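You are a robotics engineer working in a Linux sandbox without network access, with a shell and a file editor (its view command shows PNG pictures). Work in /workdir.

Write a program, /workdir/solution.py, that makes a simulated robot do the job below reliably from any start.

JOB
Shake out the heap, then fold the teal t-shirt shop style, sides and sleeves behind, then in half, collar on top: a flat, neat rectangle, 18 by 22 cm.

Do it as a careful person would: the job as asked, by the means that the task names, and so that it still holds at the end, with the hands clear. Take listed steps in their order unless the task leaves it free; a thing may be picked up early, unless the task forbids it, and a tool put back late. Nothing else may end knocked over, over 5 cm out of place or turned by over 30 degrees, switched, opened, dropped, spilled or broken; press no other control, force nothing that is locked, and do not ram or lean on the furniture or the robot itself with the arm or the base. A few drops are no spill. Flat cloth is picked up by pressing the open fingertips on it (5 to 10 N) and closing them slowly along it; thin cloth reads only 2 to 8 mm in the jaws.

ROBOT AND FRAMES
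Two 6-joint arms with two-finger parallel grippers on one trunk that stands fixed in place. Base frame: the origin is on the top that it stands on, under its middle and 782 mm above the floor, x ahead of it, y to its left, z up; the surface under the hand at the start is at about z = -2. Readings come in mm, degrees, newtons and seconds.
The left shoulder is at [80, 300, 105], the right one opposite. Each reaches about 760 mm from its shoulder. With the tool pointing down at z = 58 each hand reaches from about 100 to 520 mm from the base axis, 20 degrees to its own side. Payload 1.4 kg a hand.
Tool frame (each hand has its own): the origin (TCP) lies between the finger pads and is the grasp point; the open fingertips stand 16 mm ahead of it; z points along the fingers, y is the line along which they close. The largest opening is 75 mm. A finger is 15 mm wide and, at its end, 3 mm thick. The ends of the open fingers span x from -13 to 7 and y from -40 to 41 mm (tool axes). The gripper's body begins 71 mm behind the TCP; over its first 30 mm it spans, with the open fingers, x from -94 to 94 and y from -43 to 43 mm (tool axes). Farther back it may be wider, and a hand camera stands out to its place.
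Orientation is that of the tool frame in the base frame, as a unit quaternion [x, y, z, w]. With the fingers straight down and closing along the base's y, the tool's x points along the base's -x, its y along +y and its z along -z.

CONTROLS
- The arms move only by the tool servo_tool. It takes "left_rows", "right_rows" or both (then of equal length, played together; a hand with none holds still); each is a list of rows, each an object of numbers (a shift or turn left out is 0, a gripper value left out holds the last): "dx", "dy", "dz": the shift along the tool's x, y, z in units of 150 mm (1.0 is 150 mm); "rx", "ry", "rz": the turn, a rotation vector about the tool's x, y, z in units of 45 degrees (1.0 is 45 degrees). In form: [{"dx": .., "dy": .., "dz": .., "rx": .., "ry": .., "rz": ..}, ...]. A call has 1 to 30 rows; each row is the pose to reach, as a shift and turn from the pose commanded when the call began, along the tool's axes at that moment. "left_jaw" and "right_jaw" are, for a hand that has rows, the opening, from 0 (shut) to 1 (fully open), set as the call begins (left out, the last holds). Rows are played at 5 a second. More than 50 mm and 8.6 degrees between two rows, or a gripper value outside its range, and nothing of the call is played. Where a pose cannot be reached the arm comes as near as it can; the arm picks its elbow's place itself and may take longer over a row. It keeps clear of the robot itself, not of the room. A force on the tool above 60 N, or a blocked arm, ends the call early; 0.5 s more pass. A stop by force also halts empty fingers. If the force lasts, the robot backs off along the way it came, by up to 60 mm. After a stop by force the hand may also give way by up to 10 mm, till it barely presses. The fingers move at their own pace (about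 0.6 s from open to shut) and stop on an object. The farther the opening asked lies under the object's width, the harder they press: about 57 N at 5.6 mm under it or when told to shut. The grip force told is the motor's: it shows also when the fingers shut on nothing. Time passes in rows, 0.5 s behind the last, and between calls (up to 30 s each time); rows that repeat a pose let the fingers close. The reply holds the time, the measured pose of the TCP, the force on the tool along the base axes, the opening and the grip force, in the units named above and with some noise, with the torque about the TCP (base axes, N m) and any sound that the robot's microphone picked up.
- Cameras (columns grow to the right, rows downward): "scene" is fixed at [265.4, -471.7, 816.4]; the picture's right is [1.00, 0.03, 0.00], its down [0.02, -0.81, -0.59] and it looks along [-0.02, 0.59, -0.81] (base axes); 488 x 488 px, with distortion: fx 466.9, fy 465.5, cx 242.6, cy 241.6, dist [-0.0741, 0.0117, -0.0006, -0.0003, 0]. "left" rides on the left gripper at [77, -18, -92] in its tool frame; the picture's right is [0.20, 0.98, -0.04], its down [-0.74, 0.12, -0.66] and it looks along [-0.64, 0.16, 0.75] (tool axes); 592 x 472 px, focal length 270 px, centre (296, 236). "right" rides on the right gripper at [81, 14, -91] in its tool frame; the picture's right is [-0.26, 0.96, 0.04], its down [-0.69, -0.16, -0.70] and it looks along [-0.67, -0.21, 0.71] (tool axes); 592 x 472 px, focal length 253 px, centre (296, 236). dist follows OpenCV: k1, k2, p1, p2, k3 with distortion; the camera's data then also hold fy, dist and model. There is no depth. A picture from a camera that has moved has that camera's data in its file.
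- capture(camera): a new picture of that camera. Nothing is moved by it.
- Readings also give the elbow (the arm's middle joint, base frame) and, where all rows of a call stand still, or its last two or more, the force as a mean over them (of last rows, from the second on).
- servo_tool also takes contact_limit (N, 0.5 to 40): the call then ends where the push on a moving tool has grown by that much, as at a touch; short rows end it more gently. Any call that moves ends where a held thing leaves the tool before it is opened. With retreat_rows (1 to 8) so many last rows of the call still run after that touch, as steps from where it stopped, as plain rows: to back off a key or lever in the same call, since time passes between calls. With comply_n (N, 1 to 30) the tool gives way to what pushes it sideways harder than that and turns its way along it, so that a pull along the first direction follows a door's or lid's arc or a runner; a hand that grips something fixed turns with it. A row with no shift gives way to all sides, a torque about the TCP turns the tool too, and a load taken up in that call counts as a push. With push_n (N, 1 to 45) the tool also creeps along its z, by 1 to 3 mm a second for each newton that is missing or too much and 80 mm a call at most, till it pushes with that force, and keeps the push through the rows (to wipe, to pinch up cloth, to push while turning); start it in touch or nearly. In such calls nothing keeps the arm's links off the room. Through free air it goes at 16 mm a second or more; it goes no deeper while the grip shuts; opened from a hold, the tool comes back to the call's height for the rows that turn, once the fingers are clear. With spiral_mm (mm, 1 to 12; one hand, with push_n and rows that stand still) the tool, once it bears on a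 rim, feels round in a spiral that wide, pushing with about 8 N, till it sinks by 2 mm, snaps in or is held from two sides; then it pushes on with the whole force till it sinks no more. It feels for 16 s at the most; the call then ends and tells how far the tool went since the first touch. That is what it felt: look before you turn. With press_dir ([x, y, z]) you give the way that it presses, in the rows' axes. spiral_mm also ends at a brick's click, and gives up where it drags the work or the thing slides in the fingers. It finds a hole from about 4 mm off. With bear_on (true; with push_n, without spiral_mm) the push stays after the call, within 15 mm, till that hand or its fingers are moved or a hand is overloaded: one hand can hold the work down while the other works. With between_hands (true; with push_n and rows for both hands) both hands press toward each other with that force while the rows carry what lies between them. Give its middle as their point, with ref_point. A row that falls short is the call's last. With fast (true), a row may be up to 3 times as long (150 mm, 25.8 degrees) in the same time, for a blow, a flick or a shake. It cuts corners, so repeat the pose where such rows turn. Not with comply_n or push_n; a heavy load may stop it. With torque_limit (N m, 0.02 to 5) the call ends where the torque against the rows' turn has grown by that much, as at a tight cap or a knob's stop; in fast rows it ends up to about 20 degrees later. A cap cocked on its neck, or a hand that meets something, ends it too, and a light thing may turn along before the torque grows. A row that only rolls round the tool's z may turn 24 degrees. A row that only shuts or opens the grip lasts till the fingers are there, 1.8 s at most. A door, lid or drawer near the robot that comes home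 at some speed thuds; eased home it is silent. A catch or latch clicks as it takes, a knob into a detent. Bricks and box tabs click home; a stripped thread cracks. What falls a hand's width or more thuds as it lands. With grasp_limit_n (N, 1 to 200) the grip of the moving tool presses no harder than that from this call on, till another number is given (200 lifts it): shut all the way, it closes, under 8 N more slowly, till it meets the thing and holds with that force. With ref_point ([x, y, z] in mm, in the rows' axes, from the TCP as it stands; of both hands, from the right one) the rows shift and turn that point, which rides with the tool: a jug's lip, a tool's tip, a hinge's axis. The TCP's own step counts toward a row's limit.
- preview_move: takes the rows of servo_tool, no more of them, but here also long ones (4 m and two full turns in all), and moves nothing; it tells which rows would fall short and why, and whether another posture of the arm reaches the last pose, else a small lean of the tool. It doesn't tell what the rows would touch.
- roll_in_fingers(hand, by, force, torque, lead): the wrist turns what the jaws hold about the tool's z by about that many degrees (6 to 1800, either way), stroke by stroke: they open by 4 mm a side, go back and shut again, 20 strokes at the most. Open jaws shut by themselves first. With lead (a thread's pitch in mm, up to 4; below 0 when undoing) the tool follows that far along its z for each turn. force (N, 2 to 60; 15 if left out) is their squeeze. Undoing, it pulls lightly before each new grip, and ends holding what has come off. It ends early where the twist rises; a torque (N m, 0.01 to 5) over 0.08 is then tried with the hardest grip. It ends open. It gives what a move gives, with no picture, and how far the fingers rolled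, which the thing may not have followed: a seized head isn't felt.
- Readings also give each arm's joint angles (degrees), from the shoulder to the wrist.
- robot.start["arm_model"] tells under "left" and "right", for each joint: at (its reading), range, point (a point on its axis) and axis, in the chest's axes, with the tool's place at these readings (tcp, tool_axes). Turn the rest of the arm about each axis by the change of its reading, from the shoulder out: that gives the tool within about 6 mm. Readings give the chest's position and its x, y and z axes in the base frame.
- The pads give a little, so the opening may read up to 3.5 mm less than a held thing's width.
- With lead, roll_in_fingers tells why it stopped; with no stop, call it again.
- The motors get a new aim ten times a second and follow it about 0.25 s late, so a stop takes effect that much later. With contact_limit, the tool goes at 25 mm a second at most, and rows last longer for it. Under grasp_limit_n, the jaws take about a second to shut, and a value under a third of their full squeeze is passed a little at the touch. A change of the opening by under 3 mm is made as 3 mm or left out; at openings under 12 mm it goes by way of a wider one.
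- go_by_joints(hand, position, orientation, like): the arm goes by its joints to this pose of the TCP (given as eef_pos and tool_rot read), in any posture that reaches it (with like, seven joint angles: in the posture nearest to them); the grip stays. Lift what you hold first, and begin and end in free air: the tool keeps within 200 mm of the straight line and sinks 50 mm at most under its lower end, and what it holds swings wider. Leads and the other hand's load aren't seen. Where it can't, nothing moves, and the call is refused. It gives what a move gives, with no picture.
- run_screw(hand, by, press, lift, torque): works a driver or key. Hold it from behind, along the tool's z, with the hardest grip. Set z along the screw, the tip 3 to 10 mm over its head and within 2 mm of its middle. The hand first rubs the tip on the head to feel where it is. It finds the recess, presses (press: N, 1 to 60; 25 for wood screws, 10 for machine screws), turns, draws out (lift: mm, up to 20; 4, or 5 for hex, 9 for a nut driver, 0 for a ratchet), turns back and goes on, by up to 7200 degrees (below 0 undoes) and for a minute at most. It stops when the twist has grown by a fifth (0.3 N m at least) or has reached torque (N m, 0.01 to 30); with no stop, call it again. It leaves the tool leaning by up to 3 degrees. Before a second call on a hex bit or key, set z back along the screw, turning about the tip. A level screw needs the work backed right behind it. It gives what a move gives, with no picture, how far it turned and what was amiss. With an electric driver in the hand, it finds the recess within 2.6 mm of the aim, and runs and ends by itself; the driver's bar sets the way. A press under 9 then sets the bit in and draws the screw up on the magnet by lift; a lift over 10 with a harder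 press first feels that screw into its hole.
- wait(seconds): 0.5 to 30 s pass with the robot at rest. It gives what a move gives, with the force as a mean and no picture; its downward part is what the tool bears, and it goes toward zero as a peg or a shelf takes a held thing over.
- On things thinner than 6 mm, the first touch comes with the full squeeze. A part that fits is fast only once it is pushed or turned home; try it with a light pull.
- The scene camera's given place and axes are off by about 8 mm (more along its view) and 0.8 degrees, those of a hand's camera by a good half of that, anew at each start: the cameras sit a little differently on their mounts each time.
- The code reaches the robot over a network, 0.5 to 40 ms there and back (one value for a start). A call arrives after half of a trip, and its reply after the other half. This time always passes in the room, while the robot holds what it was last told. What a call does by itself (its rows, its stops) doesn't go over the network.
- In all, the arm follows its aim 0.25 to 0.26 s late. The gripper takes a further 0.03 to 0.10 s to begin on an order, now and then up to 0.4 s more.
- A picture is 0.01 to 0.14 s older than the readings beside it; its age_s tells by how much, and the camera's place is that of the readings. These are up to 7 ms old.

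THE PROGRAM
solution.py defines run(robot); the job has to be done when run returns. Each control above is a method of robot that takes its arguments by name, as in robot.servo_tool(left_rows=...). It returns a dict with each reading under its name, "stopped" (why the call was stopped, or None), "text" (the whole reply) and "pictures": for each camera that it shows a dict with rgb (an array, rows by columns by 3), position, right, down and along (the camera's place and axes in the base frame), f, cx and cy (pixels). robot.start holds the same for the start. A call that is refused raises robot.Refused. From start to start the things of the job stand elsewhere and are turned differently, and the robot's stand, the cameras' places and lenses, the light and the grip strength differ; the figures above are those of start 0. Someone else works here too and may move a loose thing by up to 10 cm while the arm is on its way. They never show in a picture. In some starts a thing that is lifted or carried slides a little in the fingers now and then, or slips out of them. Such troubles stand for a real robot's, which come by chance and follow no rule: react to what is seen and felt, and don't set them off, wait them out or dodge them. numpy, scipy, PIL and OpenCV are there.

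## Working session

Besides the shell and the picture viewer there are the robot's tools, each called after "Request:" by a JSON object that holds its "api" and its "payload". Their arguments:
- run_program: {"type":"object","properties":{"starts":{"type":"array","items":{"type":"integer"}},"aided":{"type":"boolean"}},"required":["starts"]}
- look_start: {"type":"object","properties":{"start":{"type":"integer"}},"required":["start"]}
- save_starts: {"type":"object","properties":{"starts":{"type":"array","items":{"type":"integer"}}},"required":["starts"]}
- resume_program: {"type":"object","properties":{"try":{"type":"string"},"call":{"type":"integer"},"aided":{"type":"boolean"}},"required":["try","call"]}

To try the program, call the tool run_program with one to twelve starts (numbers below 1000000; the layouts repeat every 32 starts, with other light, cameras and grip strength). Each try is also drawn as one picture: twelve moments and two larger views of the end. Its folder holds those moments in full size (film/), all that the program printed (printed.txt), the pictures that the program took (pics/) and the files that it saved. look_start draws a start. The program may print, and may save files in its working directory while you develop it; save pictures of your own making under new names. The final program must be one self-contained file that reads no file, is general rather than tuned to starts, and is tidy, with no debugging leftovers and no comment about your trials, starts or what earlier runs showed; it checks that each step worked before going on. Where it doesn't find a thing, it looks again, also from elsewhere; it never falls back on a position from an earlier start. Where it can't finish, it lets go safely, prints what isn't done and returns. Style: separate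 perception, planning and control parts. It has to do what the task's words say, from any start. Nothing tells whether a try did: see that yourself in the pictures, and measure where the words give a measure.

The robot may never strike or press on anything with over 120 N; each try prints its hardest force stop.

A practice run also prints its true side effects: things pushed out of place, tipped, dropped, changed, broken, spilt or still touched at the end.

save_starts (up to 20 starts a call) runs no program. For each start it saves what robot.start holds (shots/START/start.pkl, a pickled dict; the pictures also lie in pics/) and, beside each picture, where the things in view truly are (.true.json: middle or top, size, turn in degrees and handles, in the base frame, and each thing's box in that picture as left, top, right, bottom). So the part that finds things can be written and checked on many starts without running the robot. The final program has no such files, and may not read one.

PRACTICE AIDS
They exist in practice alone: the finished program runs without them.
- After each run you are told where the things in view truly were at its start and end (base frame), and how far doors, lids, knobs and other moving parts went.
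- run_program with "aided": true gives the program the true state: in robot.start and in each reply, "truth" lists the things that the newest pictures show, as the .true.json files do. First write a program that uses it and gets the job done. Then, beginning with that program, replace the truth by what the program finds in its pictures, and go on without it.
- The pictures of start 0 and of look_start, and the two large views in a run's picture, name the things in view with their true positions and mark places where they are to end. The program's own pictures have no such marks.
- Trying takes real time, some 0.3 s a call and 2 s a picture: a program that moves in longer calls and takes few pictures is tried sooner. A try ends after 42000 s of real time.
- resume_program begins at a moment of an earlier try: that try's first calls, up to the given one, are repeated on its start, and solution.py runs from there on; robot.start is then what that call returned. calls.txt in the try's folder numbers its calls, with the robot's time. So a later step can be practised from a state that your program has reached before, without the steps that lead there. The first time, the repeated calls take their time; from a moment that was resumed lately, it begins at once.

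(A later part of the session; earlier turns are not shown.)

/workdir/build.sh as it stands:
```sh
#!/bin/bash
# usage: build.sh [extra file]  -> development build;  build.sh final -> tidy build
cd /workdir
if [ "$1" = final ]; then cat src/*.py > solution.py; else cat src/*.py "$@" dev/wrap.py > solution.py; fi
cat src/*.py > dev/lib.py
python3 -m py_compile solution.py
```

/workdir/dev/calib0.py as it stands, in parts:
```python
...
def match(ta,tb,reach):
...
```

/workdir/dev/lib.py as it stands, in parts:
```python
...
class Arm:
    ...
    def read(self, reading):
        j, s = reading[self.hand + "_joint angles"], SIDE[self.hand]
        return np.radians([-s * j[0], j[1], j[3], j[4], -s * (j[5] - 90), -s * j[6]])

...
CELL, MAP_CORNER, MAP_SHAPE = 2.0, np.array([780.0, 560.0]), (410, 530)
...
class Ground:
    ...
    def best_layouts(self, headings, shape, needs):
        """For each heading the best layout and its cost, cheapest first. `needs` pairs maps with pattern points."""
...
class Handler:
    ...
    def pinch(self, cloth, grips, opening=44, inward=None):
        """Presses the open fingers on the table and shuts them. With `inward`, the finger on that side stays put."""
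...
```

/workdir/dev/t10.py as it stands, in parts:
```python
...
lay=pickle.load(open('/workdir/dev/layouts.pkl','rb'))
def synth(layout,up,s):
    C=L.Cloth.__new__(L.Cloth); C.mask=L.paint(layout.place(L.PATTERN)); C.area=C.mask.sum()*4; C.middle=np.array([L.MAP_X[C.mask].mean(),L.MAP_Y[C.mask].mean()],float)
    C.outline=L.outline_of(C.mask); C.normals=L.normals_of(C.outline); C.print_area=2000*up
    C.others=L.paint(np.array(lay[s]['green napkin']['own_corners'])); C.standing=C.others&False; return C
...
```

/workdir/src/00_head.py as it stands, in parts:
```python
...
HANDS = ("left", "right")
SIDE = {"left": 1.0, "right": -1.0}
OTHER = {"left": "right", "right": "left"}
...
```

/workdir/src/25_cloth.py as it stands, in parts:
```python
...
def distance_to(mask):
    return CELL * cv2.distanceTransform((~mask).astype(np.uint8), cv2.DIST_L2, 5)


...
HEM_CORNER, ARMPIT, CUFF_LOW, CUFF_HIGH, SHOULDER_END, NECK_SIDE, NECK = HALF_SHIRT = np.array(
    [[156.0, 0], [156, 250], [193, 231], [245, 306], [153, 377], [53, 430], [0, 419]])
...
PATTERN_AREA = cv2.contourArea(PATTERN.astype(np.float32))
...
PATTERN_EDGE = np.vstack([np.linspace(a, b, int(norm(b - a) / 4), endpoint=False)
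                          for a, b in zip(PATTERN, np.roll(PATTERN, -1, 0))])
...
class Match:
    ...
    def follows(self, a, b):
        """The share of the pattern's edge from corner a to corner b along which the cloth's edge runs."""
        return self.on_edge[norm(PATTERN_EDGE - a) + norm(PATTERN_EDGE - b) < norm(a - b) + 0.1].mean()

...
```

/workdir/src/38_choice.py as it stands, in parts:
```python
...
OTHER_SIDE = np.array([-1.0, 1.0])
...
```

```bash
cd /workdir && cat src/35_places.py src/38_choice.py
```

```text
# ======================================================================================================
# Planning: where the shirt is laid
# ======================================================================================================

def excess(value, limit, tolerance):
    return np.maximum((value - limit) / tolerance, 0) ** 2


class Ground:
    """Maps of how badly each place suits lying cloth, a pinch or letting go; 1 is about the limit."""

    def __init__(self, cloth):
        self.to_others = np.minimum(distance_to(cloth.others), 999)
        to_mast = np.hypot(MAP_X, MAP_Y)
        reach = {hand: np.hypot(MAP_X - arm.base[0], MAP_Y - arm.base[1]) for hand, arm in NOMINAL.items()}
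        self.lying = (excess(to_mast, 90, -30) + sum(excess(r, 110, -45) for r in reach.values())
                      + excess(MAP_X, 555, 35) + excess(MAP_X, 80, -50) + excess(np.abs(MAP_Y), 380, 40)
                      + 0.15 * excess(self.to_others, 20, -20) + excess(distance_to(cloth.standing), 45, -25))
        self.drop, self.pinch = {}, {}
        for hand, arm in NOMINAL.items():
            past_mast = (arm.base[0] * SIDE[hand] * -MAP_Y + abs(arm.base[1]) * MAP_X) / np.maximum(reach[hand], 1)
            cramped = (excess(reach[hand], 215, -70) + excess(reach[OTHER[hand]], 220, -60) + excess(to_mast, 190, -60)
                       + excess(past_mast, 150, -45) * (reach[hand] > 230) + excess(np.abs(MAP_Y), 340, 60))
            self.drop[hand] = cramped + excess(reach[hand], 520, 100)
            self.pinch[hand] = cramped + excess(reach[hand], 450, 120) + excess(self.to_others, 85, -45)
        self.pinch[None] = np.minimum(*self.pinch.values())

    def best_layouts(self, headings, shape, needs):
        """For each heading the best layout and its cost, cheapest first. `needs` pairs maps with pattern points."""
        middles = np.array(list(itertools.product(range(200, 440, 10), range(-100, 230, 10))), float)
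        found = []
        for hemward in headings:
            turned = Layout((0, 0), hemward)
            cost = sample(self.lying, middles[:, None] + turned.place(shape)).max(1) ** 2
            for image, point in needs:
                cost = cost + sample(image, middles + turned.place(point)) ** 2
            cost = np.sqrt(cost) + 1e-4 * norm(middles - (320, 50))
            found.append((cost.min(), Layout(middles[cost.argmin()], hemward)))
        return sorted(found, key=lambda item: item[0])


class Hold:
    """Both hands carry the shirt. The hold's frame has x forward and the left hand on its y axis."""

    def __init__(self, space, grips):
        self.space = space
        line = grips["left"].xy - grips["right"].xy
        self.middle, self.span = grips["right"].xy + line / 2, norm(line)
        self.turn = wrap(heading(line) - np.pi / 2)
        self.axes = {hand: rz(-self.turn) @ grips[hand].axes for hand in HANDS}

    def at(self, middle, height, turn=0.0, slack=0.0, flip=0.0):
        """Joints of both arms. With `flip` 1 the jaws' line is mirrored, as when the shirt is turned over."""
        sideways = across(bearing(turn)) * (self.span - slack) / 2
        return {hand: self.space.over(hand, middle + SIDE[hand] * sideways,
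                                      rz(turn - 2 * flip * wrap(heading(axes[:, 1]), np.pi)) @ axes, height)
                for hand, axes in self.axes.items()}


class Lay:
    """The path that lays a hanging shirt down: it ends with the hold's middle at `end`, going along `way`."""

    # Rows of a swing, as (ahead of its turning point, above the height at which the shirt just touches).
    SWING = np.array([(230, 75), (115, 75), (0, 65), (0, 45), (15, -35), (55, -150), (110, -235)])

    def __init__(self, layout, held, shape):
        ends = {hand: layout.place(point) for hand, point in held.items()}
        self.layout, self.end = layout, (ends["left"] + ends["right"]) / 2
        self.turn = wrap(heading(ends["left"] - ends["right"]) - np.pi / 2)
        ahead = (layout.place(shape) - self.end) @ bearing(self.turn)
        self.sense = -np.sign(ahead.mean())
        self.way, self.depth = self.sense * bearing(self.turn), np.abs(ahead).max()

    def legs(self, hold, flips):
        """The station to start from, those of the swing (none where there is room to drag), and the slow ones."""
        def station(back, height, share=0.5):
            joints = hold.at(self.end - back * self.way, height, self.turn, flip=share * flips)
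            if hold.space.gap(joints) < ARM_GAP:
                raise Setback("the arms would meet")
            return joints

        landing = [station(75, 50, 1), station(0, 10, 1)]
        for back in np.arange(self.depth + 20, self.depth - 150, -15):
            try:
                if back >= self.depth - 10:
                    return (station(back, self.depth + 45), [],
                            [station(back - 10, self.depth - 10), station(back / 2, self.depth / 2 - 15)] + landing)
                swing = [station(back - ahead, self.depth + above * min(1, self.depth / 425))
                         for ahead, above in self.SWING]
                return swing[0], swing[1:], landing
            except Setback:
                continue
        raise Setback("there is no room to lay the shirt down")


# ======================================================================================================
# Planning: where to take the shirt in order to spread it
# ======================================================================================================

OTHER_SIDE = np.array([-1.0, 1.0])
SHAKE_SPOT = np.array([310.0, 20.0])
MOST_TURN = np.radians(112)
CUFF = (CUFF_LOW + CUFF_HIGH) / 2
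COLLAR_GRIP = np.array([68.0, 412.0])
Spread = collections.namedtuple("Spread", "name grips lay flips")


def jaw_clear(ground, grip, opening=50):
    fingers = grip.xy + np.outer([-1, 0, 1], grip.axes[:2, 1]) * opening / 2
    return sample(ground.to_others, fingers).min() > 16


def grip_choices(space, ground, targets, slack):
    """Grips for all hands in `targets` (hand: place and closing line) that leave the arms apart, best first."""
    options = [[option for option in space.pinches(hand, xy, closing, slack) if jaw_clear(ground, option[1])]
               for hand, (xy, closing) in targets.items()]
    for choice in sorted(itertools.product(*options), key=lambda choice: sum(cost for cost, _ in choice))[:60]:
        grips = {hand: grip for hand, (_, grip) in zip(targets, choice)}
        if len(grips) == 1 or space.gap(space.stations(grips, 0)) > ARM_GAP + 3:
            yield grips


class Planner:
    """Chooses the next way to take and lay the shirt, from what is seen of it."""

    def __init__(self, space, cloth):
        self.space, self.cloth = space, cloth
        self.ground, self.match = Ground(cloth), Match(cloth)
        self.is_open = self.match.cover > 0.62 and self.match.on_edge.mean() > 0.35
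        self.face_up = cloth.print_area > 400 if self.is_open else None

    def tip_target(self, tip):
        inward = self.cloth.inward(tip)
        return tip + 14 * inward, across(inward)

    def single_grip(self, preference):
        """One hand's grip at the edge, where `preference` (a value for each place of the outline) is highest."""
        costs = {hand: sample(self.ground.pinch[hand], self.cloth.outline) for hand in HANDS}
        ranked = sorted((20 * costs[hand][k] - preference[k], k, hand) for hand in HANDS for k in range(len(preference)))
        for _, k, hand in ranked[:150]:
            for grips in grip_choices(self.space, self.ground, {hand: self.tip_target(self.cloth.outline[k])}, np.pi / 2):
                return grips
        raise Setback("no place of the shirt can be pinched")

    def spreads(self):
        """All feasible two-handed moves, the most promising first."""
        match, corner = self.match, HEM_CORNER * OTHER_SIDE
        sides = [match.follows(HEM_CORNER * side, ARMPIT * side) for side in (1, OTHER_SIDE)]
        if match.cover > 0.42 and match.spill < 0.06 and match.follows(corner, HEM_CORNER) > 0.55 and max(sides) > 0.35:
            if self.face_up:
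                yield from self._by_pattern("final", HEM_CORNER, corner, self._final_layouts)
            yield from self._by_pattern("hem", HEM_CORNER, corner, self._staging_layouts)
        if self.is_open:
            yield from self._by_pattern("sleeves", CUFF_HIGH, CUFF_HIGH * OTHER_SIDE, self._staging_layouts)
            for side in (1, OTHER_SIDE):
                yield from self._by_pattern("side", HEM_CORNER * side, CUFF_HIGH * side, self._staging_layouts)
        if self.cloth.area > 0.4 * PATTERN_AREA:
            for tips in self._neighbouring_corners():
                yield from self._by_tips("corners", tips, 410)
        yield from self._by_tips("ends", self.cloth.ends(), 270)

    def _neighbouring_corners(self):
        """Pairs of sharp corners with about a hem's length of straight edge between them."""
        pairs, edge = [], cKDTree(self.cloth.outline)
        hull = cv2.convexHull(self.cloth.outline.astype(np.float32))
        corners = [(tip, angle) for tip, angle in self.cloth.corners() if cv2.pointPolygonTest(hull, tuple(tip), True) < 8]
        for (a, angle_a), (b, angle_b) in itertools.combinations(corners, 2):
            if 190 < norm(a - b) < 400:
                bulge = edge.query(np.linspace(a, b, 20))[0].mean()
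                pairs.append((angle_a + angle_b + bulge / 12 + abs(norm(a - b) - 300) / 120, (a, b)))
        return [tips for _, tips in sorted(pairs, key=lambda pair: pair[0])[:4]]

    def _final_layouts(self, held):
        ground, needs = self.ground, []
        for hand in HANDS:
            side = np.array([SIDE[hand], 1])
            needs += [(ground.drop[hand], held[hand]), (ground.pinch[hand], CUFF * side),
                      (ground.pinch[hand], COLLAR_GRIP * side)]
        return ground.best_layouts(np.radians([-10, 0, 10]), PATTERN_EDGE[::8], needs)

    def _staging_layouts(self, held):
        """Layouts, face up, from which each hand gets the hem corner that it needs for turning the shirt over."""
        needs = [(self.ground.drop[hand], held[hand]) for hand in HANDS]
        needs += [(self.ground.pinch[hand], (HEM_CORNER + (-10, 10)) * (-SIDE[hand], 1)) for hand in HANDS]
        return self.ground.best_layouts(np.radians(range(80, 281, 10)), PATTERN_EDGE[::8], needs)

    def _by_pattern(self, name, a, b, layouts):
        layout = self.match.layout
        tips = [self.cloth.tip_near(layout.place(point), unit(layout.place(point) - layout.middle), 100 if point[1] else 50)
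                for point in (a, b)]
        if any(tip is None for tip in tips):
            return
        mirrors = [1, OTHER_SIDE] if self.face_up is None else [OTHER_SIDE if self.face_up == (name == "final") else 1]
        options = []
        for hands, mirror in itertools.product((HANDS, HANDS[::-1]), mirrors):
            held = dict(zip(hands, (a * mirror, b * mirror)))
            options += [(cost, dict(zip(hands, tips)), Lay(target, held, PATTERN)) for cost, target in layouts(held)]
        yield from self._feasible(name, options)

    def _by_tips(self, name, tips, depth):
        half = norm(tips[0] - tips[1]) / 2 + 20
        shape = np.array([(-half, 0), (half, 0), (100, depth), (-100, depth)])
        held = dict(zip(HANDS, shape))
        needs = [(self.ground.pinch[hand], held[hand]) for hand in HANDS]
        needs += [(self.ground.pinch[None], point) for point in shape[2:] if depth < 300]
        layouts = self.ground.best_layouts(np.radians(range(160, 221, 10)), shape, needs)
        yield from self._feasible(name, [(cost, dict(zip(hands, tips)), Lay(target, held, shape))
                                         for hands in (HANDS, HANDS[::-1]) for cost, target in layouts])

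    def _feasible(self, name, options):
        def turn(tips):
            return abs(wrap(heading(tips["left"] - tips["right"]) - np.pi / 2))

        options = [(cost + 0.1 * turn(tips) ** 2 + 0.3 * lay.turn ** 2, tips, lay) for cost, tips, lay in options
                   if cost < 3 and turn(tips) < MOST_TURN and abs(lay.turn) < MOST_TURN]
        for _, tips, lay in sorted(options, key=lambda option: option[0])[:8]:
            targets = {hand: self.tip_target(tips[hand]) for hand in HANDS}
            for grips in itertools.islice(grip_choices(self.space, self.ground, targets, np.pi / 2), 2):
                hold = Hold(self.space, grips)
                flips = float((self.cloth.middle - hold.middle) @ bearing(hold.turn) * lay.sense > 0)
                try:
                    first, swing, rest = lay.legs(hold, flips)
                    start = self.space.stations(grips, 10)
                    rows = self.space.route(start, lifting(hold, lay, flips) + [first] + swing + rest, pace=2)
                except Setback:
                    continue
                if self.space.is_clear(start, rows):
                    yield Spread(name, grips, lay, flips)
                    return


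def shake_height(lay):
    return max(lay.depth + 80, 430)


def lifting(hold, lay, flips):
    """Stations from the table up to where the shirt is shaken."""
    return [hold.at(hold.middle + share * (SHAKE_SPOT - hold.middle), height, (1 - share) * hold.turn, 10 * share,
                    share * flips / 2) for share, height in ((0.1, 70), (0.55, 270), (1, shake_height(lay)))]
```

```bash
cd /workdir && cat src/40_control.py src/45_skills.py
```

```text
# ======================================================================================================
# Control
# ======================================================================================================

ROW_KEYS = ("dx", "dy", "dz", "rx", "ry", "rz")
LOOKOUT = (-14, -18, 82, 85, 30, -112)
SURVEY = ((-10, 10, 58, 85, 20, -112), (5, 0, 80, 85, 30, -85), (-15, -20, 105, 85, 0, -30))
VIEWPOINTS = (LOOKOUT, (0, 8, 58, 85, 15, -100), (18, -12, 78, 85, 0, -70), (-25, -10, 75, 85, 10, -112))
PARK = (25, -25, 90, 85, 30, -100)


class Rig:
    """Moves the arms and takes pictures; keeps track of what is commanded."""

    def __init__(self, robot):
        self.robot = robot
        self.reading = robot.start
        self.calibration = Calibration()
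        self.space = Space(self.calibration)
        self.joints = {hand: NOMINAL[hand].read(self.reading) for hand in HANDS}
        self.jaws = {hand: 1.0 for hand in HANDS}

    def pose(self, hand):
        return self.space.arms[hand].pose(self.joints[hand])

    def place(self, hand):
        return self.pose(hand)[0]

    def width(self, hand):
        return self.reading[hand + "_width"]

    def lag(self, hand):
        """How far the tool rests off its command."""
        return np.array(self.reading[hand + "_eef_pos"]) - NOMINAL[hand].pose(self.joints[hand])[0]

    def holds(self, hand):
        return self.jaws[hand] == 0 and self.width(hand) > 0.6

    def view(self, camera):
        picture = self.robot.capture(camera=camera)["pictures"][camera]
        return self.calibration.correct(View(camera, picture, self.reading))

    def jump(self, hand, q):
        """Goes to an absolute posture, which also fixes what is commanded."""
        place, axes = NOMINAL[hand].pose(q)
        self.reading = self.robot.go_by_joints(hand=hand, position=place.tolist(),
                                               orientation=Rotation.from_matrix(axes).as_quat().tolist())
        self.joints = {**self.joints, hand: q}

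    def play(self, rows, jaws=None, **options):
        jaws = jaws or {}
        self.jaws.update(jaws)
        for first in range(0, len(rows), 30):
            batch, call = rows[first:first + 30], dict(options)
            moving = [hand for hand in HANDS if hand in jaws or any(row[hand] is not self.joints[hand] for row in batch)]
            for hand in moving or HANDS:
                origin, frame = NOMINAL[hand].pose(self.joints[hand])
                steps = [np.r_[frame.T @ (place - origin) / 150, Rotation.from_matrix(frame.T @ axes).as_rotvec(True) / 45]
                         for place, axes in (NOMINAL[hand].pose(row[hand]) for row in batch)]
                call[hand + "_rows"] = [dict(zip(ROW_KEYS, np.round(step, 6).tolist())) for step in steps]
                if hand in jaws:
                    call[hand + "_jaw"] = jaws[hand]
            self.reading = self.robot.servo_tool(**call)
            self.joints = dict(batch[-1])
            if self.reading["stopped"] or "out of reach" in self.reading["text"]:
                self.joints.update({hand: NOMINAL[hand].read(self.reading) for hand in moving})
                raise Setback("a move ended early")

    def follow(self, rows, jaws=None, fast=False):
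        if not self.space.is_clear(self.joints, rows):
            raise Setback("the way is not clear")
        self.play(rows, jaws, **({"fast": True} if fast else {}))

    def move(self, *stations, jaws=None, straight=True, pace=1.0):
        self.follow(self.space.route(self.joints, stations, straight, pace), jaws, pace > 1)

    def travel(self, goal, jaws=None):
        """Takes empty hands through free air, one after the other or by way of the side where they would meet."""
        each = [{hand: q} for hand, q in goal.items()]
        parked = {hand: posture(hand, PARK) for hand in HANDS if not self.holds(hand)}
        for stations, straight in itertools.product(([goal], each, each[::-1], [parked, goal], [parked] + each,
                                                     [parked] + each[::-1]), (False, True)):
            rows = self.space.route(self.joints, stations, straight, 2)
            if self.space.is_clear(self.joints, rows):
                return self.play(rows, jaws, fast=True)
        raise Setback("the way is not clear")

    def pause(self, seconds):
        self.reading = self.robot.wait(seconds=seconds)

    def set_jaws(self, jaws):
        self.play([self.joints], jaws)

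    def calibrate(self):
        views = []
        for hand in HANDS:
            self.jump(hand, posture(hand, SURVEY[-1]))
        for degrees in SURVEY[::-1] + (LOOKOUT,):
            self.move({hand: posture(hand, degrees) for hand in HANDS}, jaws=dict.fromkeys(HANDS, 0.0), straight=False)
            views += [self.view(hand) for hand in HANDS]
        views.append(self.view("scene"))
        if not self.calibration.fit(views):
            raise Setback("the cameras could not be calibrated")
        self.space = Space(self.calibration)

    def look(self):
        """Looks at the table with both hands' cameras, from further places while the shirt's edge is partly hidden."""
        views = []
        for degrees in VIEWPOINTS:
            self.travel({hand: posture(hand, degrees) for hand in HANDS}, dict.fromkeys(HANDS, 0.0))
            views += [self.view(hand) for hand in HANDS]
            cloth = Cloth(views, self.space.table)
            if len(views) > 2 and cloth.fully_seen():
                break
        if cloth.area < 0.08 * PATTERN_AREA:
            raise Setback("the shirt is not in sight")
        return cloth


class Handler:
    """Handles cloth: pinches, lifts, shakes, lays and lets go."""

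    PRESS_DEPTH, PRESS_FORCE, TAUT_LAG = 4.0, 11.0, 6.0

    def __init__(self, rig):
        self.rig, self.space = rig, rig.space

    def check_held(self, hands):
        if not all(self.rig.holds(hand) for hand in hands):
            raise Setback("the cloth is not in the fingers")

    def check_unmoved(self, cloth, hand, xy):
        """Compares a close view of a grip's surroundings with the footprint that the grip was planned on."""
        rgb, seen = self.rig.view(hand).on_plane(self.space.table + 4)
        near = seen & (np.hypot(MAP_X - xy[0], MAP_Y - xy[1]) < 90)
        wrong = np.where(is_teal(rgb), ~grow(cloth.mask | cloth.others, 35), grow(cloth.mask, -14))
        if np.sum(wrong & near) > 0.12 * near.sum():
            raise Setback("the shirt has been moved")

    def pinch(self, cloth, grips, opening=44, inward=None):
        """Presses the open fingers on the table and shuts them. With `inward`, the finger on that side stays put."""
        rig, grips = self.rig, dict(grips)
        depths = dict.fromkeys(grips, self.PRESS_DEPTH)

        def pressed():
            return {hand: self.space.over(hand, *grip, -depths[hand]) for hand, grip in grips.items()}

        hover = 70 if cloth.area > 0.4 * PATTERN_AREA else 110
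        rig.travel(self.space.stations(grips, hover), dict.fromkeys(grips, opening / JAW_SPAN))
        for hand, grip in grips.items():
            self.check_unmoved(cloth, hand, grip.xy)
        rig.move(self.space.stations(grips, 15), self.space.stations(grips, 2), pressed())
        for _ in range(3):
            missing = {hand: self.PRESS_FORCE - rig.reading[hand + "_wrist_force"][2] for hand in grips}
            if max(missing.values()) < 0:
                break
            depths = {hand: depths[hand] + np.clip((missing[hand] + 3) / 2.5, 0, 5) for hand in grips}
            rig.move(pressed())
        for share in (0.5, 0.0):
            if inward is not None:
                grips = {hand: Grip(xy + axes[:2, 1] * np.clip(2 * axes[:2, 1] @ inward, -1, 1) * opening / 4, axes)
                         for hand, (xy, axes) in grips.items()}
            rig.move(pressed(), jaws=dict.fromkeys(grips, share * opening / JAW_SPAN))
        if max(rig.width(hand) for hand in grips) > 6:
            rig.set_jaws(dict.fromkeys(grips, 0.0))
        rig.move(self.space.stations(grips, 0), self.space.stations(grips, 10))
        self.check_held(grips)
        return grips

    def let_go(self, hands, away=(0, 0), opening=38):
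        rig = self.rig
        rig.set_jaws(dict.fromkeys(hands, opening / JAW_SPAN))
        poses = {hand: rig.pose(hand) for hand in hands}
        rig.move(*({hand: self.space.nearest(hand, place + np.r_[away, rise], axes) for hand, (place, axes) in poses.items()}
                   for rise in (12, 75)))

    def draw_out(self, cloth, grips):
        """Lifts the shirt by one place till it hangs, and lays it across the table. Returns where that place ends."""
        (hand, grip), = self.pinch(cloth, grips).items()
        rig, side = self.rig, SIDE[hand]
        rig.travel({OTHER[hand]: posture(OTHER[hand], PARK)})
        way = [(np.array([280.0, side * y]), height) for y, height in
               ((100, 330), (-110, 500), (-160, 410), (20, 190), (200, 50), (240, 25))]
        rig.move({hand: self.space.over(hand, *grip, 60)},
                 *({hand: self.space.over(hand, xy, tool_axes(self.space.outward(hand, xy)), height)} for xy, height in way))
        self.check_held([hand])
        self.let_go([hand], opening=50)
        return way[-1][0]

    def stretch(self, hold, height, flip):
        """Draws the hands apart till the cloth between them is straight."""
        def pull():
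            return self.rig.lag("right")[1] - self.rig.lag("left")[1]

        while pull() < self.TAUT_LAG and hold.span < 540:
            hold.span += 15
            self.rig.move(hold.at(SHAKE_SPOT, height, slack=10, flip=flip))
            self.check_held(HANDS)
        hold.span -= 14 + max(pull(), 0)

    def shake(self, hold, height, flip):
        fore, back, rest = (hold.at(SHAKE_SPOT + (ahead, 0), height, slack=15, flip=flip) for ahead in (55, -55, 0))
        self.rig.move(*[fore, fore, back, back] * 3, rest, rest, rest, pace=3)
        self.check_held(HANDS)

    def spread(self, cloth, plan):
        """Takes the shirt with both hands, stretches and shakes it, and lays it down."""
        rig, lay = self.rig, plan.lay
        hold = Hold(self.space, self.pinch(cloth, plan.grips))
        rig.move(*lifting(hold, lay, plan.flips))
        self.check_held(HANDS)
        self.stretch(hold, shake_height(lay), plan.flips / 2)
        self.shake(hold, shake_height(lay), plan.flips / 2)
        first, swing, rest = lay.legs(hold, plan.flips)
        rig.move(first)
        rig.pause(2.0 if swing else 1.0)
        rows = self.space.route(rig.joints, swing, pace=3)
        rig.follow(rows + self.space.route(rows[-1] if rows else rig.joints, rest), fast=bool(swing))
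        self.let_go(HANDS, 12 * lay.way)

    def recover(self):
        """Lowers whatever is held to the table, lets go and lifts both hands clear."""
        rig = self.rig
        holding = [hand for hand in HANDS if rig.holds(hand)]
        for height in (60, 150):
            grips = {hand: Grip(np.clip(rig.place(hand)[:2], (230, -240), (330, 240)), rig.pose(hand)[1])
                     for hand in holding if rig.place(hand)[2] > height + 60}
            with contextlib.suppress(Setback):
                if grips:
                    rig.move(self.space.stations(grips, height))
        rig.set_jaws(dict.fromkeys(HANDS, 0.6))
        for hand in HANDS:
            with contextlib.suppress(Setback):
                if rig.place(hand)[2] < 150:
                    self.let_go([hand], opening=45)
```

```bash
cd /workdir && cat dev/t10.py dev/fake.py dev/show.py dev/fit.py dev/caps.py dev/res.py dev/skills.py; ls runs
```

```text
"""Plans on synthetic flat shirts and on recorded states."""
from fake import *
import caps,time,fake; fake.VERBOSE[0]=False
lay=pickle.load(open('/workdir/dev/layouts.pkl','rb'))
def synth(layout,up,s):
    C=L.Cloth.__new__(L.Cloth); C.mask=L.paint(layout.place(L.PATTERN)); C.area=C.mask.sum()*4; C.middle=np.array([L.MAP_X[C.mask].mean(),L.MAP_Y[C.mask].mean()],float)
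    C.outline=L.outline_of(C.mask); C.normals=L.normals_of(C.outline); C.print_area=2000*up
    C.others=L.paint(np.array(lay[s]['green napkin']['own_corners'])); C.standing=C.others&False; return C
S=L.Space(L.Calibration())
def chain(C,s,tag):
    o=tag
    for k in range(4):
        t=time.time(); P=L.Planner(S,C); p=next(P.spreads(),None)
        if p is None: o+=' NONE'; break
        h=L.Hold(S,p.grips); first,swing,_=p.lay.legs(h,p.flips)
        o+=' | %s t%d>%d s%d%s -> %s %d (%.1fs)'%(p.name,np.degrees(h.turn),np.degrees(p.lay.turn),p.lay.sense,'~' if swing else '',p.lay.layout.middle.astype(int),np.degrees(p.lay.layout.hemward),time.time()-t)
        if p.name in('final','corners','ends'): break
        C=synth(p.lay.layout,True,s)
    print(o)
if __name__=='__main__':
  for s in (6,):
    for up in (0,1):
        for th in range(0,360,45): chain(synth(L.Layout((335,40),np.radians(th)),up,s),s,'up%d %3d'%(up,th))
  for s in (0,4,5,19,30):
    run=f'/workdir/runs/009_start{s}'; chain(L.Cloth([caps.load(run,n) for n in caps.groups(run)[-1]],-3),s,'rec %d'%s)
"""Kinematic stand-in for the robot, to catch planning errors without a try."""
import sys,pickle; sys.path.insert(0,'/workdir'); import numpy as np
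import solution as L
from scipy.spatial.transform import Rotation
L.print=print
class Fake:
    class Refused(Exception): pass
    def __init__(s):
        s.q={h:L.JOINT_HOME.copy() for h in L.HANDS}; s.w={h:75. for h in L.HANDS}; s.t=0; s.start=s.read()
    def read(s):
        r=dict(stopped=None,text='',t=s.t)
        for h in L.HANDS:
            d=np.degrees(s.q[h]); g=L.SIDE[h]; r[h+'_joint angles']=[-g*d[0],d[1],0,d[2],d[3],90-g*d[4],-g*d[5]]
            r[h+'_eef_pos']=L.NOMINAL[h].pose(s.q[h])[0]; r[h+'_width']=s.w[h]; r[h+'_wrist_force']=np.zeros(3)
        return r
    def capture(s,camera): return dict(pictures={camera:s.pics[camera]})
    def go_by_joints(s,hand,position,orientation):
        s.q[hand]=L.NOMINAL[hand].solve(np.array(position),Rotation.from_quat(orientation).as_matrix()); return s.read()
    def wait(s,seconds): s.t+=seconds; return s.read()
    def servo_tool(s,**k):
        for h in L.HANDS:
            if h+'_rows' in k:
                p,R=L.NOMINAL[h].pose(s.q[h]); v=np.array([k[h+'_rows'][-1][a] for a in L.ROW_KEYS]); n=len(k[h+'_rows'])
                lo,hi=L.JOINT_LOW,L.JOINT_HIGH; L.JOINT_LOW=lo-.01; L.JOINT_HIGH=hi+.01
                s.q[h]=L.NOMINAL[h].solve(p+R@v[:3]*150,R@Rotation.from_rotvec(v[3:]*45,degrees=True).as_matrix()); L.JOINT_LOW,L.JOINT_HIGH=lo,hi
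                if h+'_jaw' in k: s.w[h]=max(3,75*k[h+'_jaw'])
        s.t+=n/5+.5; r=s.read(); print('  t%.1f'%s.t,n,*[(r[h+'_eef_pos'].round(),np.degrees(s.q[h]).round()) for h in L.HANDS if h+'_rows' in k]); return r
np.set_printoptions(override_repr=lambda a: str(a))
_clear=L.Space.is_clear
def clear(s,start,rows):
    ok=_clear(s,start,rows)
    if not ok and VERBOSE[0]:
        for r in rows: print('      gap %.0f'%s.gap(r),*[(round(s.margin(h,r[h])),s.arms[h].pose(r[h])[0].astype(int).tolist(),np.degrees(r[h]).astype(int).tolist()) for h in L.HANDS])
    return ok
VERBOSE=[True]
L.Space.is_clear=clear
# show.py cols w run:items   items: gN = merged map of group N, N = raw capture N, rN = raw pictures of group N
from caps import *
cols=int(sys.argv[1]); w=int(sys.argv[2]); ims=[]
for a in sys.argv[3:]:
    pat,items=a.split(':')
    for run in sorted(glob.glob('/workdir/runs/'+pat)):
        G=groups(run); cal=cal_of(run); nm=run.split('start')[-1]
        for it in items.split(','):
          try:
            if it[0]=='g':
                V=[load(run,n,cal) for k in it[1:].split('+') for n in G[int(k)]]; s=w/370
                im=cv2.resize(merged(V,cal.table+4),None,fx=s,fy=s,interpolation=cv2.INTER_CUBIC if s>1 else cv2.INTER_AREA)
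                draw_truth(im,V[0].truth,s); ims.append(label(crop(im,s),nm+' #%d'%V[0].n))
            else:
                for n in (G[int(it[1:])] if it[0]=='r' else [int(it)]):
                    v=load(run,n,cal); s=w/592; ims.append(label(cv2.resize(v.rgb,None,fx=s,fy=s,interpolation=cv2.INTER_AREA),nm+' #%d'%n))
          except (IndexError,FileNotFoundError): pass
sheet(ims,cols)
# fit.py cols w run:g-1+-2,...
from caps import *
import time
def annotate(run,ns,w):
    cal=cal_of(run); V=[v for v in (load(run,n,cal) for n in ns) if v.camera!='scene']; s=w/370
    im=cv2.resize(merged(V,cal.table+4),None,fx=s,fy=s,interpolation=cv2.INTER_CUBIC if s>1 else cv2.INTER_AREA)
    t=time.time(); C=L.Cloth(V,cal.table); M=L.Match(C)
    for p,ok in zip(M.layout.place(L.PATTERN_EDGE),M.on_edge): cv2.circle(im,px(p,s),0,(255,255,255) if ok else (255,60,60),1)
    for p,a in C.corners(): cv2.putText(im,'%d'%np.degrees(a),px(p,s),0,.3,(0,0,0))
    draw_truth(im,V[0].truth,s)
    return label(crop(im,s),run.split('start')[-1]+' #%d c%.2f s%.2f e%.2f k%.2f p%d'%(V[0].n,M.cover,M.spill,M.on_edge.mean(),M.layout.scale,C.print_area))
if __name__=='__main__':
    cols=int(sys.argv[1]); w=int(sys.argv[2]); ims=[]
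    for a in sys.argv[3:]:
        pat,items=a.split(':')
        for run in sorted(glob.glob('/workdir/runs/'+pat)):
            G=groups(run)
            for it in items.split(','): ims.append(annotate(run,[n for k in it[1:].split('+') for n in G[int(k)]],w))
    sheet(ims,cols)
import sys,pickle,glob,os,re; sys.path.insert(0,'/workdir/dev')
import numpy as np, cv2
import lib as L
np.set_printoptions(precision=1,suppress=True,linewidth=200)
def cal_of(run):
    c=L.Calibration()
    if os.path.exists(run+'/cal.npy'): c.values=np.load(run+'/cal.npy')
    return c
def load(run,n,cal=None):
    d=pickle.load(open(f'{run}/cap{n:03d}.pkl','rb'))
    if d['pic']['rgb'].ndim<3: d['pic']['rgb']=cv2.imdecode(d['pic']['rgb'],1)
    v=(cal or cal_of(run)).correct(L.View(d['cam'],d['pic'],d['read'])); v.truth=d['truth']; v.read=d['read']; v.n=n
    return v
def numbers(run): return sorted(int(f[-7:-4]) for f in glob.glob(run+'/cap*.pkl'))
def groups(run):
    g=[]
    for n in numbers(run):
        if g and g[-1][-1]==n-1: g[-1].append(n)
        else: g.append([n])
    return g
def merged(views,z):
    acc=0;w=0
    for v in views:
        rgb,seen=v.on_plane(z)
        d=np.hypot(L.MAP_X-v.place[0],L.MAP_Y-v.place[1])
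        k=seen*(1e-3 if v.camera=='scene' else 1)/(100+d)**4*1e9
        acc=acc+rgb*k[...,None]; w=w+k
    return (acc/np.maximum(w,1e-12)[...,None]).astype(np.uint8)
def px(xy,s=1): return tuple(int(round(a)) for a in (L.xy_to_cell(xy)+.5)*s-.5)
def draw_truth(im,t,s=1):
    if not t: return
    for p,c in zip(t['own_corners']+[t['neck']],[(255,0,0),(255,0,0),(255,255,0),(255,255,0),(255,0,255)]): cv2.circle(im,px(p,s),3,c,1)
def label(im,t):
    cv2.putText(im,t,(3,12),0,.45,(0,0,0),3); cv2.putText(im,t,(3,12),0,.45,(255,255,255),1); return im
def crop(im,s=1,x=(660,60),y=(400,-340)):
    a=px([x[0],y[0]],s); b=px([x[1],y[1]],s); return np.ascontiguousarray(im[a[1]:b[1],a[0]:b[0]])
def sheet(ims,cols,out='/workdir/view/m.jpg'):
    ims=list(ims); h=max(i.shape[0] for i in ims); w=max(i.shape[1] for i in ims)
    ims=[np.pad(i,((0,h-i.shape[0]),(0,w-i.shape[1]),(0,0))) for i in ims]
    while len(ims)%cols: ims.append(0*ims[0])
    cv2.imwrite(out,np.vstack([np.hstack(ims[i:i+cols]) for i in range(0,len(ims),cols)])[...,::-1],[1,92])
if __name__=='__main__':
    # caps.py cols scale run:groupindex[,groupindex] ...
    cols=int(sys.argv[1]); s=float(sys.argv[2]); ims=[]
    for a in sys.argv[3:]:
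        pat,gs=a.split(':')
        for run in sorted(glob.glob('/workdir/runs/'+pat)):
            G=groups(run); cal=cal_of(run)
            for g in (range(4,len(G)) if gs=='all' else map(int,gs.split(','))):
                if g>=len(G): continue
                V=[load(run,n,cal) for n in G[g]]
                im=cv2.resize(merged(V,cal.table+4),None,fx=s,fy=s,interpolation=cv2.INTER_CUBIC if s>1 else cv2.INTER_AREA)
                draw_truth(im,V[0].truth,s); ims.append(label(crop(im,s),run.split('start')[-1]+' #%d'%G[g][0]))
    sheet(ims,cols)
def resumed(robot, src):
    import os
    rig = Rig(robot); st = os.getcwd().split('start')[-1].split('_')[0]
    rig.calibration.values = np.load('/workdir/runs/%s_start%s/cal.npy' % (src, st)); np.save('cal.npy', rig.calibration.values); rig.space = Space(rig.calibration)
    for h in HANDS: rig.jump(h, posture(h, LOOKOUT))
    return rig
def half_wrap(a): return (a + np.pi / 2) % np.pi - np.pi / 2
def fold(rig, grips, c, m, end=12, k=0.6, short=6, mirror=1.0):
    S = rig.space; st = []
    def at(al, dz=0, more=0):
        out = {}
        for h, (xy, axes) in grips.items():
            a = (c - xy) @ m; t = al / np.pi
            p = xy + m * (a * (1 - np.cos(al)) - short * t + more)
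            out[h] = stand(S, h, p, rz(-2 * mirror * t * half_wrap(heading(axes[:, 1]) - heading(m))) @ axes, 8 + (end - 8) * t + k * a * np.sin(al) + dz)
        return out
    rig.move(*[at(al) for al in np.linspace(0, np.pi / 2, 7)[1:]]); rig.view('scene')
    rig.move(*[at(al) for al in np.linspace(np.pi / 2, np.pi, 7)[1:]])
    for h in grips: rig.view(h)
    rig.set_jaws({h: 0.4 for h in grips})
    rig.move(at(np.pi, 3, 15), at(np.pi, 10, 35), at(np.pi, 70, 35))
def stand(S, hand, xy, axes, h):
    for _ in range(2):
        q = S.nearest(hand, S.touching(np.asarray(xy, float), axes, h), axes); axes = S.arms[hand].pose(q)[1]
    return q
def plan_pair(rig, targets, slack=45):
    """targets: {hand: (xy, closing)}"""
    S = rig.space
    opts = {h: S.pinches(h, np.asarray(xy, float), c, np.radians(slack)) for h, (xy, c) in targets.items()}
    best = None
    for combo in itertools.product(*opts.values()):
        cost = sum(c for c, _ in combo)
        if best and cost >= best[0]: continue
        grips = {h: (np.asarray(targets[h][0], float), a) for h, (_, a) in zip(opts, combo)}
        if S.gap({**rig.joints, **{h: stand(S, h, *grips[h], 0) for h in grips}}) > ARM_GAP: best = cost, grips
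    return best[1]
def pinch(rig, grips, opening=44, high=60, force=11, inward=None):
    S = rig.space
    at = lambda hs: {h: stand(S, h, *grips[h], hs[h] if isinstance(hs, dict) else hs) for h in grips}
    rig.move(at(high), jaws={h: opening / 75 for h in grips}, straight=False, pace=2)
    depth = {h: -PRESS for h in grips}
    rig.move(at(15), at(2), at(depth))
    for _ in range(3):
        push = {h: rig.reading[h + '_wrist_force'][2] for h in grips}
        if min(push.values()) > force: break
        depth = {h: depth[h] - np.clip((force + 3 - push[h]) / 2.5, 0, 5) for h in grips}
        rig.move(at(depth))
    print('pinch', {h: (grips[h][0], np.degrees(rig.joints[h]), rig.lag(h)) for h in grips}, depth)
    for h in grips: rig.view(h)
    if inward:
        for left in (0.5, 0.0):
            for h in grips:
                xy, axes = grips[h]; c = axes[:2, 1]; grips[h] = (xy + c * np.clip(2 * c @ inward[h], -1, 1) * opening / 4, axes)
            rig.move(at(depth), jaws={h: left * opening / 75 for h in grips})
    rig.set_jaws({h: 0.0 for h in grips})
    rig.move(at(10))
    for h in grips: rig.view(h)
    print('width', [rig.width(h) for h in grips])
class Hold:
    def __init__(s, rig, grips):
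        s.rig = rig; line = grips['left'][0] - grips['right'][0]
        s.span = norm(line); s.turn = heading(line) - np.pi / 2; s.turn = (s.turn + np.pi) % (2 * np.pi) - np.pi
        s.middle = (grips['left'][0] + grips['right'][0]) / 2
        s.axes = {h: rz(-s.turn) @ grips[h][1] for h in HANDS}
    def at(s, xy, z, turn=0.0, span=None, flip=0.0):
        S = s.rig.space; out = {}
        for h in HANDS:
            p = np.asarray(xy, float) + SIDE[h] * (span or s.span) / 2 * across(bearing(turn))
            axes = rz(turn - 2 * flip * half_wrap(heading(s.axes[h][:, 1]))) @ s.axes[h]
            out[h] = stand(S, h, p, axes, z)
        return out
    def near(s, xy, z, way, **k):
        for shift in range(0, 200, 10):
            try: return s.at(np.array(xy) + shift * np.array(way), z, **k)
            except Setback: pass
    def stretch(s, xy, z):
        rig = s.rig; base = rig.lag('right')[1] - rig.lag('left')[1]
        for w in np.arange(s.span, 580, 12):
            rig.move(s.at(xy, z, 0, w))
            pull = rig.lag('right')[1] - rig.lag('left')[1]
            print('stretch', round(w), 'pull %.1f' % pull)
            if pull > 7: break
        s.span = w - pull - 8
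    def shake(s, xy, z, dx=60, dz=0, n=3):
        a, b, c = (s.at(xy + np.array([k * dx, 0]), z + k * dz, 0, s.span - 15) for k in (1, -1, 0))
        s.rig.move(*[a, a, b, b] * n, c, c, c, c, pace=3)
def look(rig):
    rig.move({h: posture(h, LOOKOUT) for h in HANDS}, straight=False, pace=2, jaws=dict.fromkeys(HANDS, 0.0))
    views = [rig.view(c) for c in HANDS]
    rig.move({h: posture(h, (0, 8, 58, 85, 15, -100)) for h in HANDS}, straight=False, pace=2)
    return Cloth(views + [rig.view(c) for c in HANDS], rig.space.table)
002_start1
004_start0
005_start2
005_start5
005_start7
005_start8
006_start5
006_start7
006_start8
007_start5
007_start7
007_start8
008_start0
008_start19
008_start30
008_start4
008_start5
009_start0
009_start19
009_start30
009_start4
009_start5
009_start8
010_start5
011_start4
012_start4
013_start4
014_start4
015_start4
```

View /workdir/start0/pics/000_scene.png

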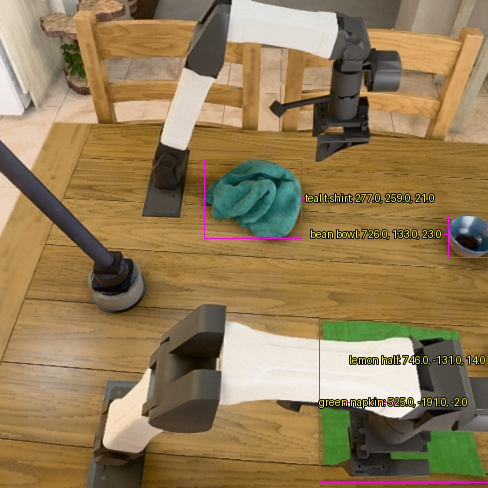

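```bash
cd /workdir && python3 - <<'E'
import re
p='src/25_cloth.py'; s=open(p).read()
s=s.replace("return CELL * cv2.distanceTransform((~mask).astype(np.uint8), cv2.DIST_L2, 5)","return CELL * np.minimum(cv2.distanceTransform((~mask).astype(np.uint8), cv2.DIST_L2, 5), 500)")
open(p,'w').write(s)
p='src/35_places.py'; s=open(p).read()
s=s.replace("np.minimum(distance_to(cloth.others), 999)","distance_to(cloth.others)")
open(p,'w').write(s)
p='src/38_choice.py'; s=open(p).read()
s=s.replace("range(80, 281, 10)","range(110, 221, 10)")
open(p,'w').write(s)
E
./build.sh dev/exp5.py && cd dev && time python3 t10.py
```

```text
up0   0 | sleeves t0>10 s1~ -> [350  20] 190 (0.5s) | final t9>0 s1~ -> [350   0] 0 (0.4s)
up0  45 NONE
up0  90 | side t-15>36 s1~ -> [330 -40] 110 (1.8s) | final t-69>0 s1~ -> [350   0] 0 (0.5s)
up0 135 | side t28>36 s1~ -> [330 -40] 110 (1.4s) | final t-69>0 s1~ -> [350   0] 0 (0.5s)
up0 180 | corners t0>20 s-1 -> [360  40] 200 (1.0s)
up0 225 | corners t45>20 s-1 -> [360  40] 200 (0.9s)
up0 270 | corners t15>20 s-1 -> [360  40] 200 (3.2s)
up0 315 | sleeves t-44>10 s1~ -> [350  20] 190 (0.6s) | final t9>0 s1~ -> [350   0] 0 (0.4s)
up1   0 | corners t-31>-20 s-1 -> [350 -70] 160 (1.5s)
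up1  45 NONE
up1  90 | side t-15>63 s-1~ -> [370  10] 170 (1.8s) | final t-10>0 s1~ -> [350   0] 0 (0.4s)
up1 135 | final t-45>0 s1~ -> [350   0] 0 (0.5s)
up1 180 | final t0>0 s1~ -> [350   0] 0 (0.5s)
up1 225 | hem t45>20 s-1 -> [360  50] 200 (1.8s) | final t20>0 s1~ -> [350   0] 0 (0.4s)
up1 270 | side t15>-73 s-1~ -> [360 -30] 180 (1.3s) | final t0>0 s1~ -> [350   0] 0 (0.4s)
up1 315 | side t61>-53 s-1~ -> [370  30] 200 (1.0s) | final t20>0 s1~ -> [350   0] 0 (0.4s)
rec 0 | corners t67>20 s-1 -> [360  20] 200 (2.4s)
rec 4 | hem t-57>-20 s-1 -> [340 -70] 160 (1.1s) | final t-20>0 s1~ -> [350   0] 0 (0.4s)
rec 5 | hem t2>20 s-1 -> [360  50] 200 (0.2s) | final t20>0 s1~ -> [350   0] 0 (0.4s)
rec 19 | hem t-43>20 s-1 -> [360  50] 200 (0.2s) | final t20>0 s1~ -> [350   0] 0 (0.4s)
rec 30 | corners t-1>20 s-1 -> [360  20] 200 (0.2s)
real	0m32.937s
user	0m32.975s
sys	0m0.156s
```

```bash
cd /workdir && python3 - <<'E'
p='src/38_choice.py'; s=open(p).read()
s=s.replace('''        if match.cover > 0.42 and match.spill < 0.06 and match.follows(corner, HEM_CORNER) > 0.55 and max(sides) > 0.35:
''','''        hem_shows = match.cover > 0.42 and match.spill < 0.06 and match.follows(corner, HEM_CORNER) > 0.55 and max(sides) > 0.35
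        if hem_shows:
''')
s=s.replace('''        if self.cloth.area > 0.4 * PATTERN_AREA:
            for tips in''','''        if hem_shows:
            yield from self._by_pattern("turn", HEM_CORNER, corner, self._turning_layouts)
        if self.is_open:
            yield from self._by_pattern("turn", CUFF_HIGH, CUFF_HIGH * OTHER_SIDE, self._turning_layouts)
        if self.cloth.area > 0.4 * PATTERN_AREA:
            for tips in''')
s=s.replace('''    def _by_pattern(self, name, a, b, layouts):''','''    def _turning_layouts(self, held):
        """Layouts from which the hands get one side of the shirt, by which it can be turned round."""
        found = []
        for hand, side in itertools.product(HANDS, (1, OTHER_SIDE)):
            needs = [(self.ground.drop[holder], held[holder]) for holder in HANDS]
            needs += [(self.ground.pinch[hand], HEM_CORNER * side), (self.ground.pinch[OTHER[hand]], CUFF_HIGH * side)]
            found += self.ground.best_layouts(SIDE[hand] * np.radians(range(50, 141, 10)), PATTERN_EDGE[::8], needs)
        return found

    def _by_pattern(self, name, a, b, layouts):''')
s=s.replace('mirrors = [1, OTHER_SIDE] if self.face_up is None else','mirrors = [1, OTHER_SIDE] if self.face_up is None or name == "turn" else')
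open(p,'w').write(s)
p='dev/t10.py'; s=open(p).read()
s=s.replace("C=synth(p.lay.layout,True,s)","C=synth(p.lay.layout,(C.print_area>400)!=bool(p.flips),s)")
open(p,'w').write(s)
E
./build.sh dev/exp5.py && cd dev && time python3 t10.py
```

```text
up0   0 | sleeves t0>10 s1~ -> [350  20] 190 (0.6s) | final t9>0 s1~ -> [350   0] 0 (0.4s)
up0  45 NONE
up0  90 | side t-15>36 s1~ -> [330 -40] 110 (1.8s) | final t-69>0 s1~ -> [350   0] 0 (0.5s)
up0 135 | side t28>36 s1~ -> [330 -40] 110 (1.4s) | final t-69>0 s1~ -> [350   0] 0 (0.5s)
up0 180 | corners t0>20 s-1 -> [360  40] 200 (2.5s)
up0 225 | turn t45>90 s-1~ -> [340  50] -90 (2.0s) | side t16>-66 s1~ -> [340 150] 220 (1.7s) | final t39>0 s1~ -> [350   0] 0 (0.5s)
up0 270 | corners t15>20 s-1 -> [360  40] 200 (4.2s)
up0 315 | sleeves t-44>10 s1~ -> [350  20] 190 (0.6s) | final t9>0 s1~ -> [350   0] 0 (0.4s)
up1   0 | turn t0>-49 s1 -> [330  70] 130 (2.1s) | side t23>36 s1~ -> [330 -40] 110 (1.4s) | final t-69>0 s1~ -> [350   0] 0 (0.5s)
up1  45 NONE
up1  90 | side t-15>63 s-1~ -> [370  10] 170 (1.8s) | final t-10>0 s1~ -> [350   0] 0 (0.4s)
up1 135 | final t-45>0 s1~ -> [350   0] 0 (0.4s)
up1 180 | final t0>0 s1~ -> [350   0] 0 (0.4s)
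up1 225 | hem t45>20 s-1 -> [360  50] 200 (1.8s) | final t20>0 s1~ -> [350   0] 0 (0.4s)
up1 270 | side t15>-73 s-1~ -> [360 -30] 180 (1.3s) | final t0>0 s1~ -> [350   0] 0 (0.4s)
up1 315 | side t61>-53 s-1~ -> [370  30] 200 (0.9s) | final t20>0 s1~ -> [350   0] 0 (0.4s)
rec 0 | turn t-44>-40 s1 -> [350 110] 140 (2.0s) | side t33>36 s1~ -> [330 -40] 110 (1.1s) | final t-69>0 s1~ -> [350   0] 0 (0.4s)
rec 4 | hem t-57>-20 s-1 -> [340 -70] 160 (1.0s) | final t-20>0 s1~ -> [350   0] 0 (0.4s)
rec 5 | hem t2>20 s-1 -> [360  50] 200 (0.2s) | final t20>0 s1~ -> [350   0] 0 (0.4s)
rec 19 | hem t-43>20 s-1 -> [360  50] 200 (0.2s) | final t20>0 s1~ -> [350   0] 0 (0.4s)
rec 30 | corners t-1>20 s-1 -> [360  20] 200 (0.1s)
real	0m43.664s
user	0m43.637s
sys	0m0.212s
```

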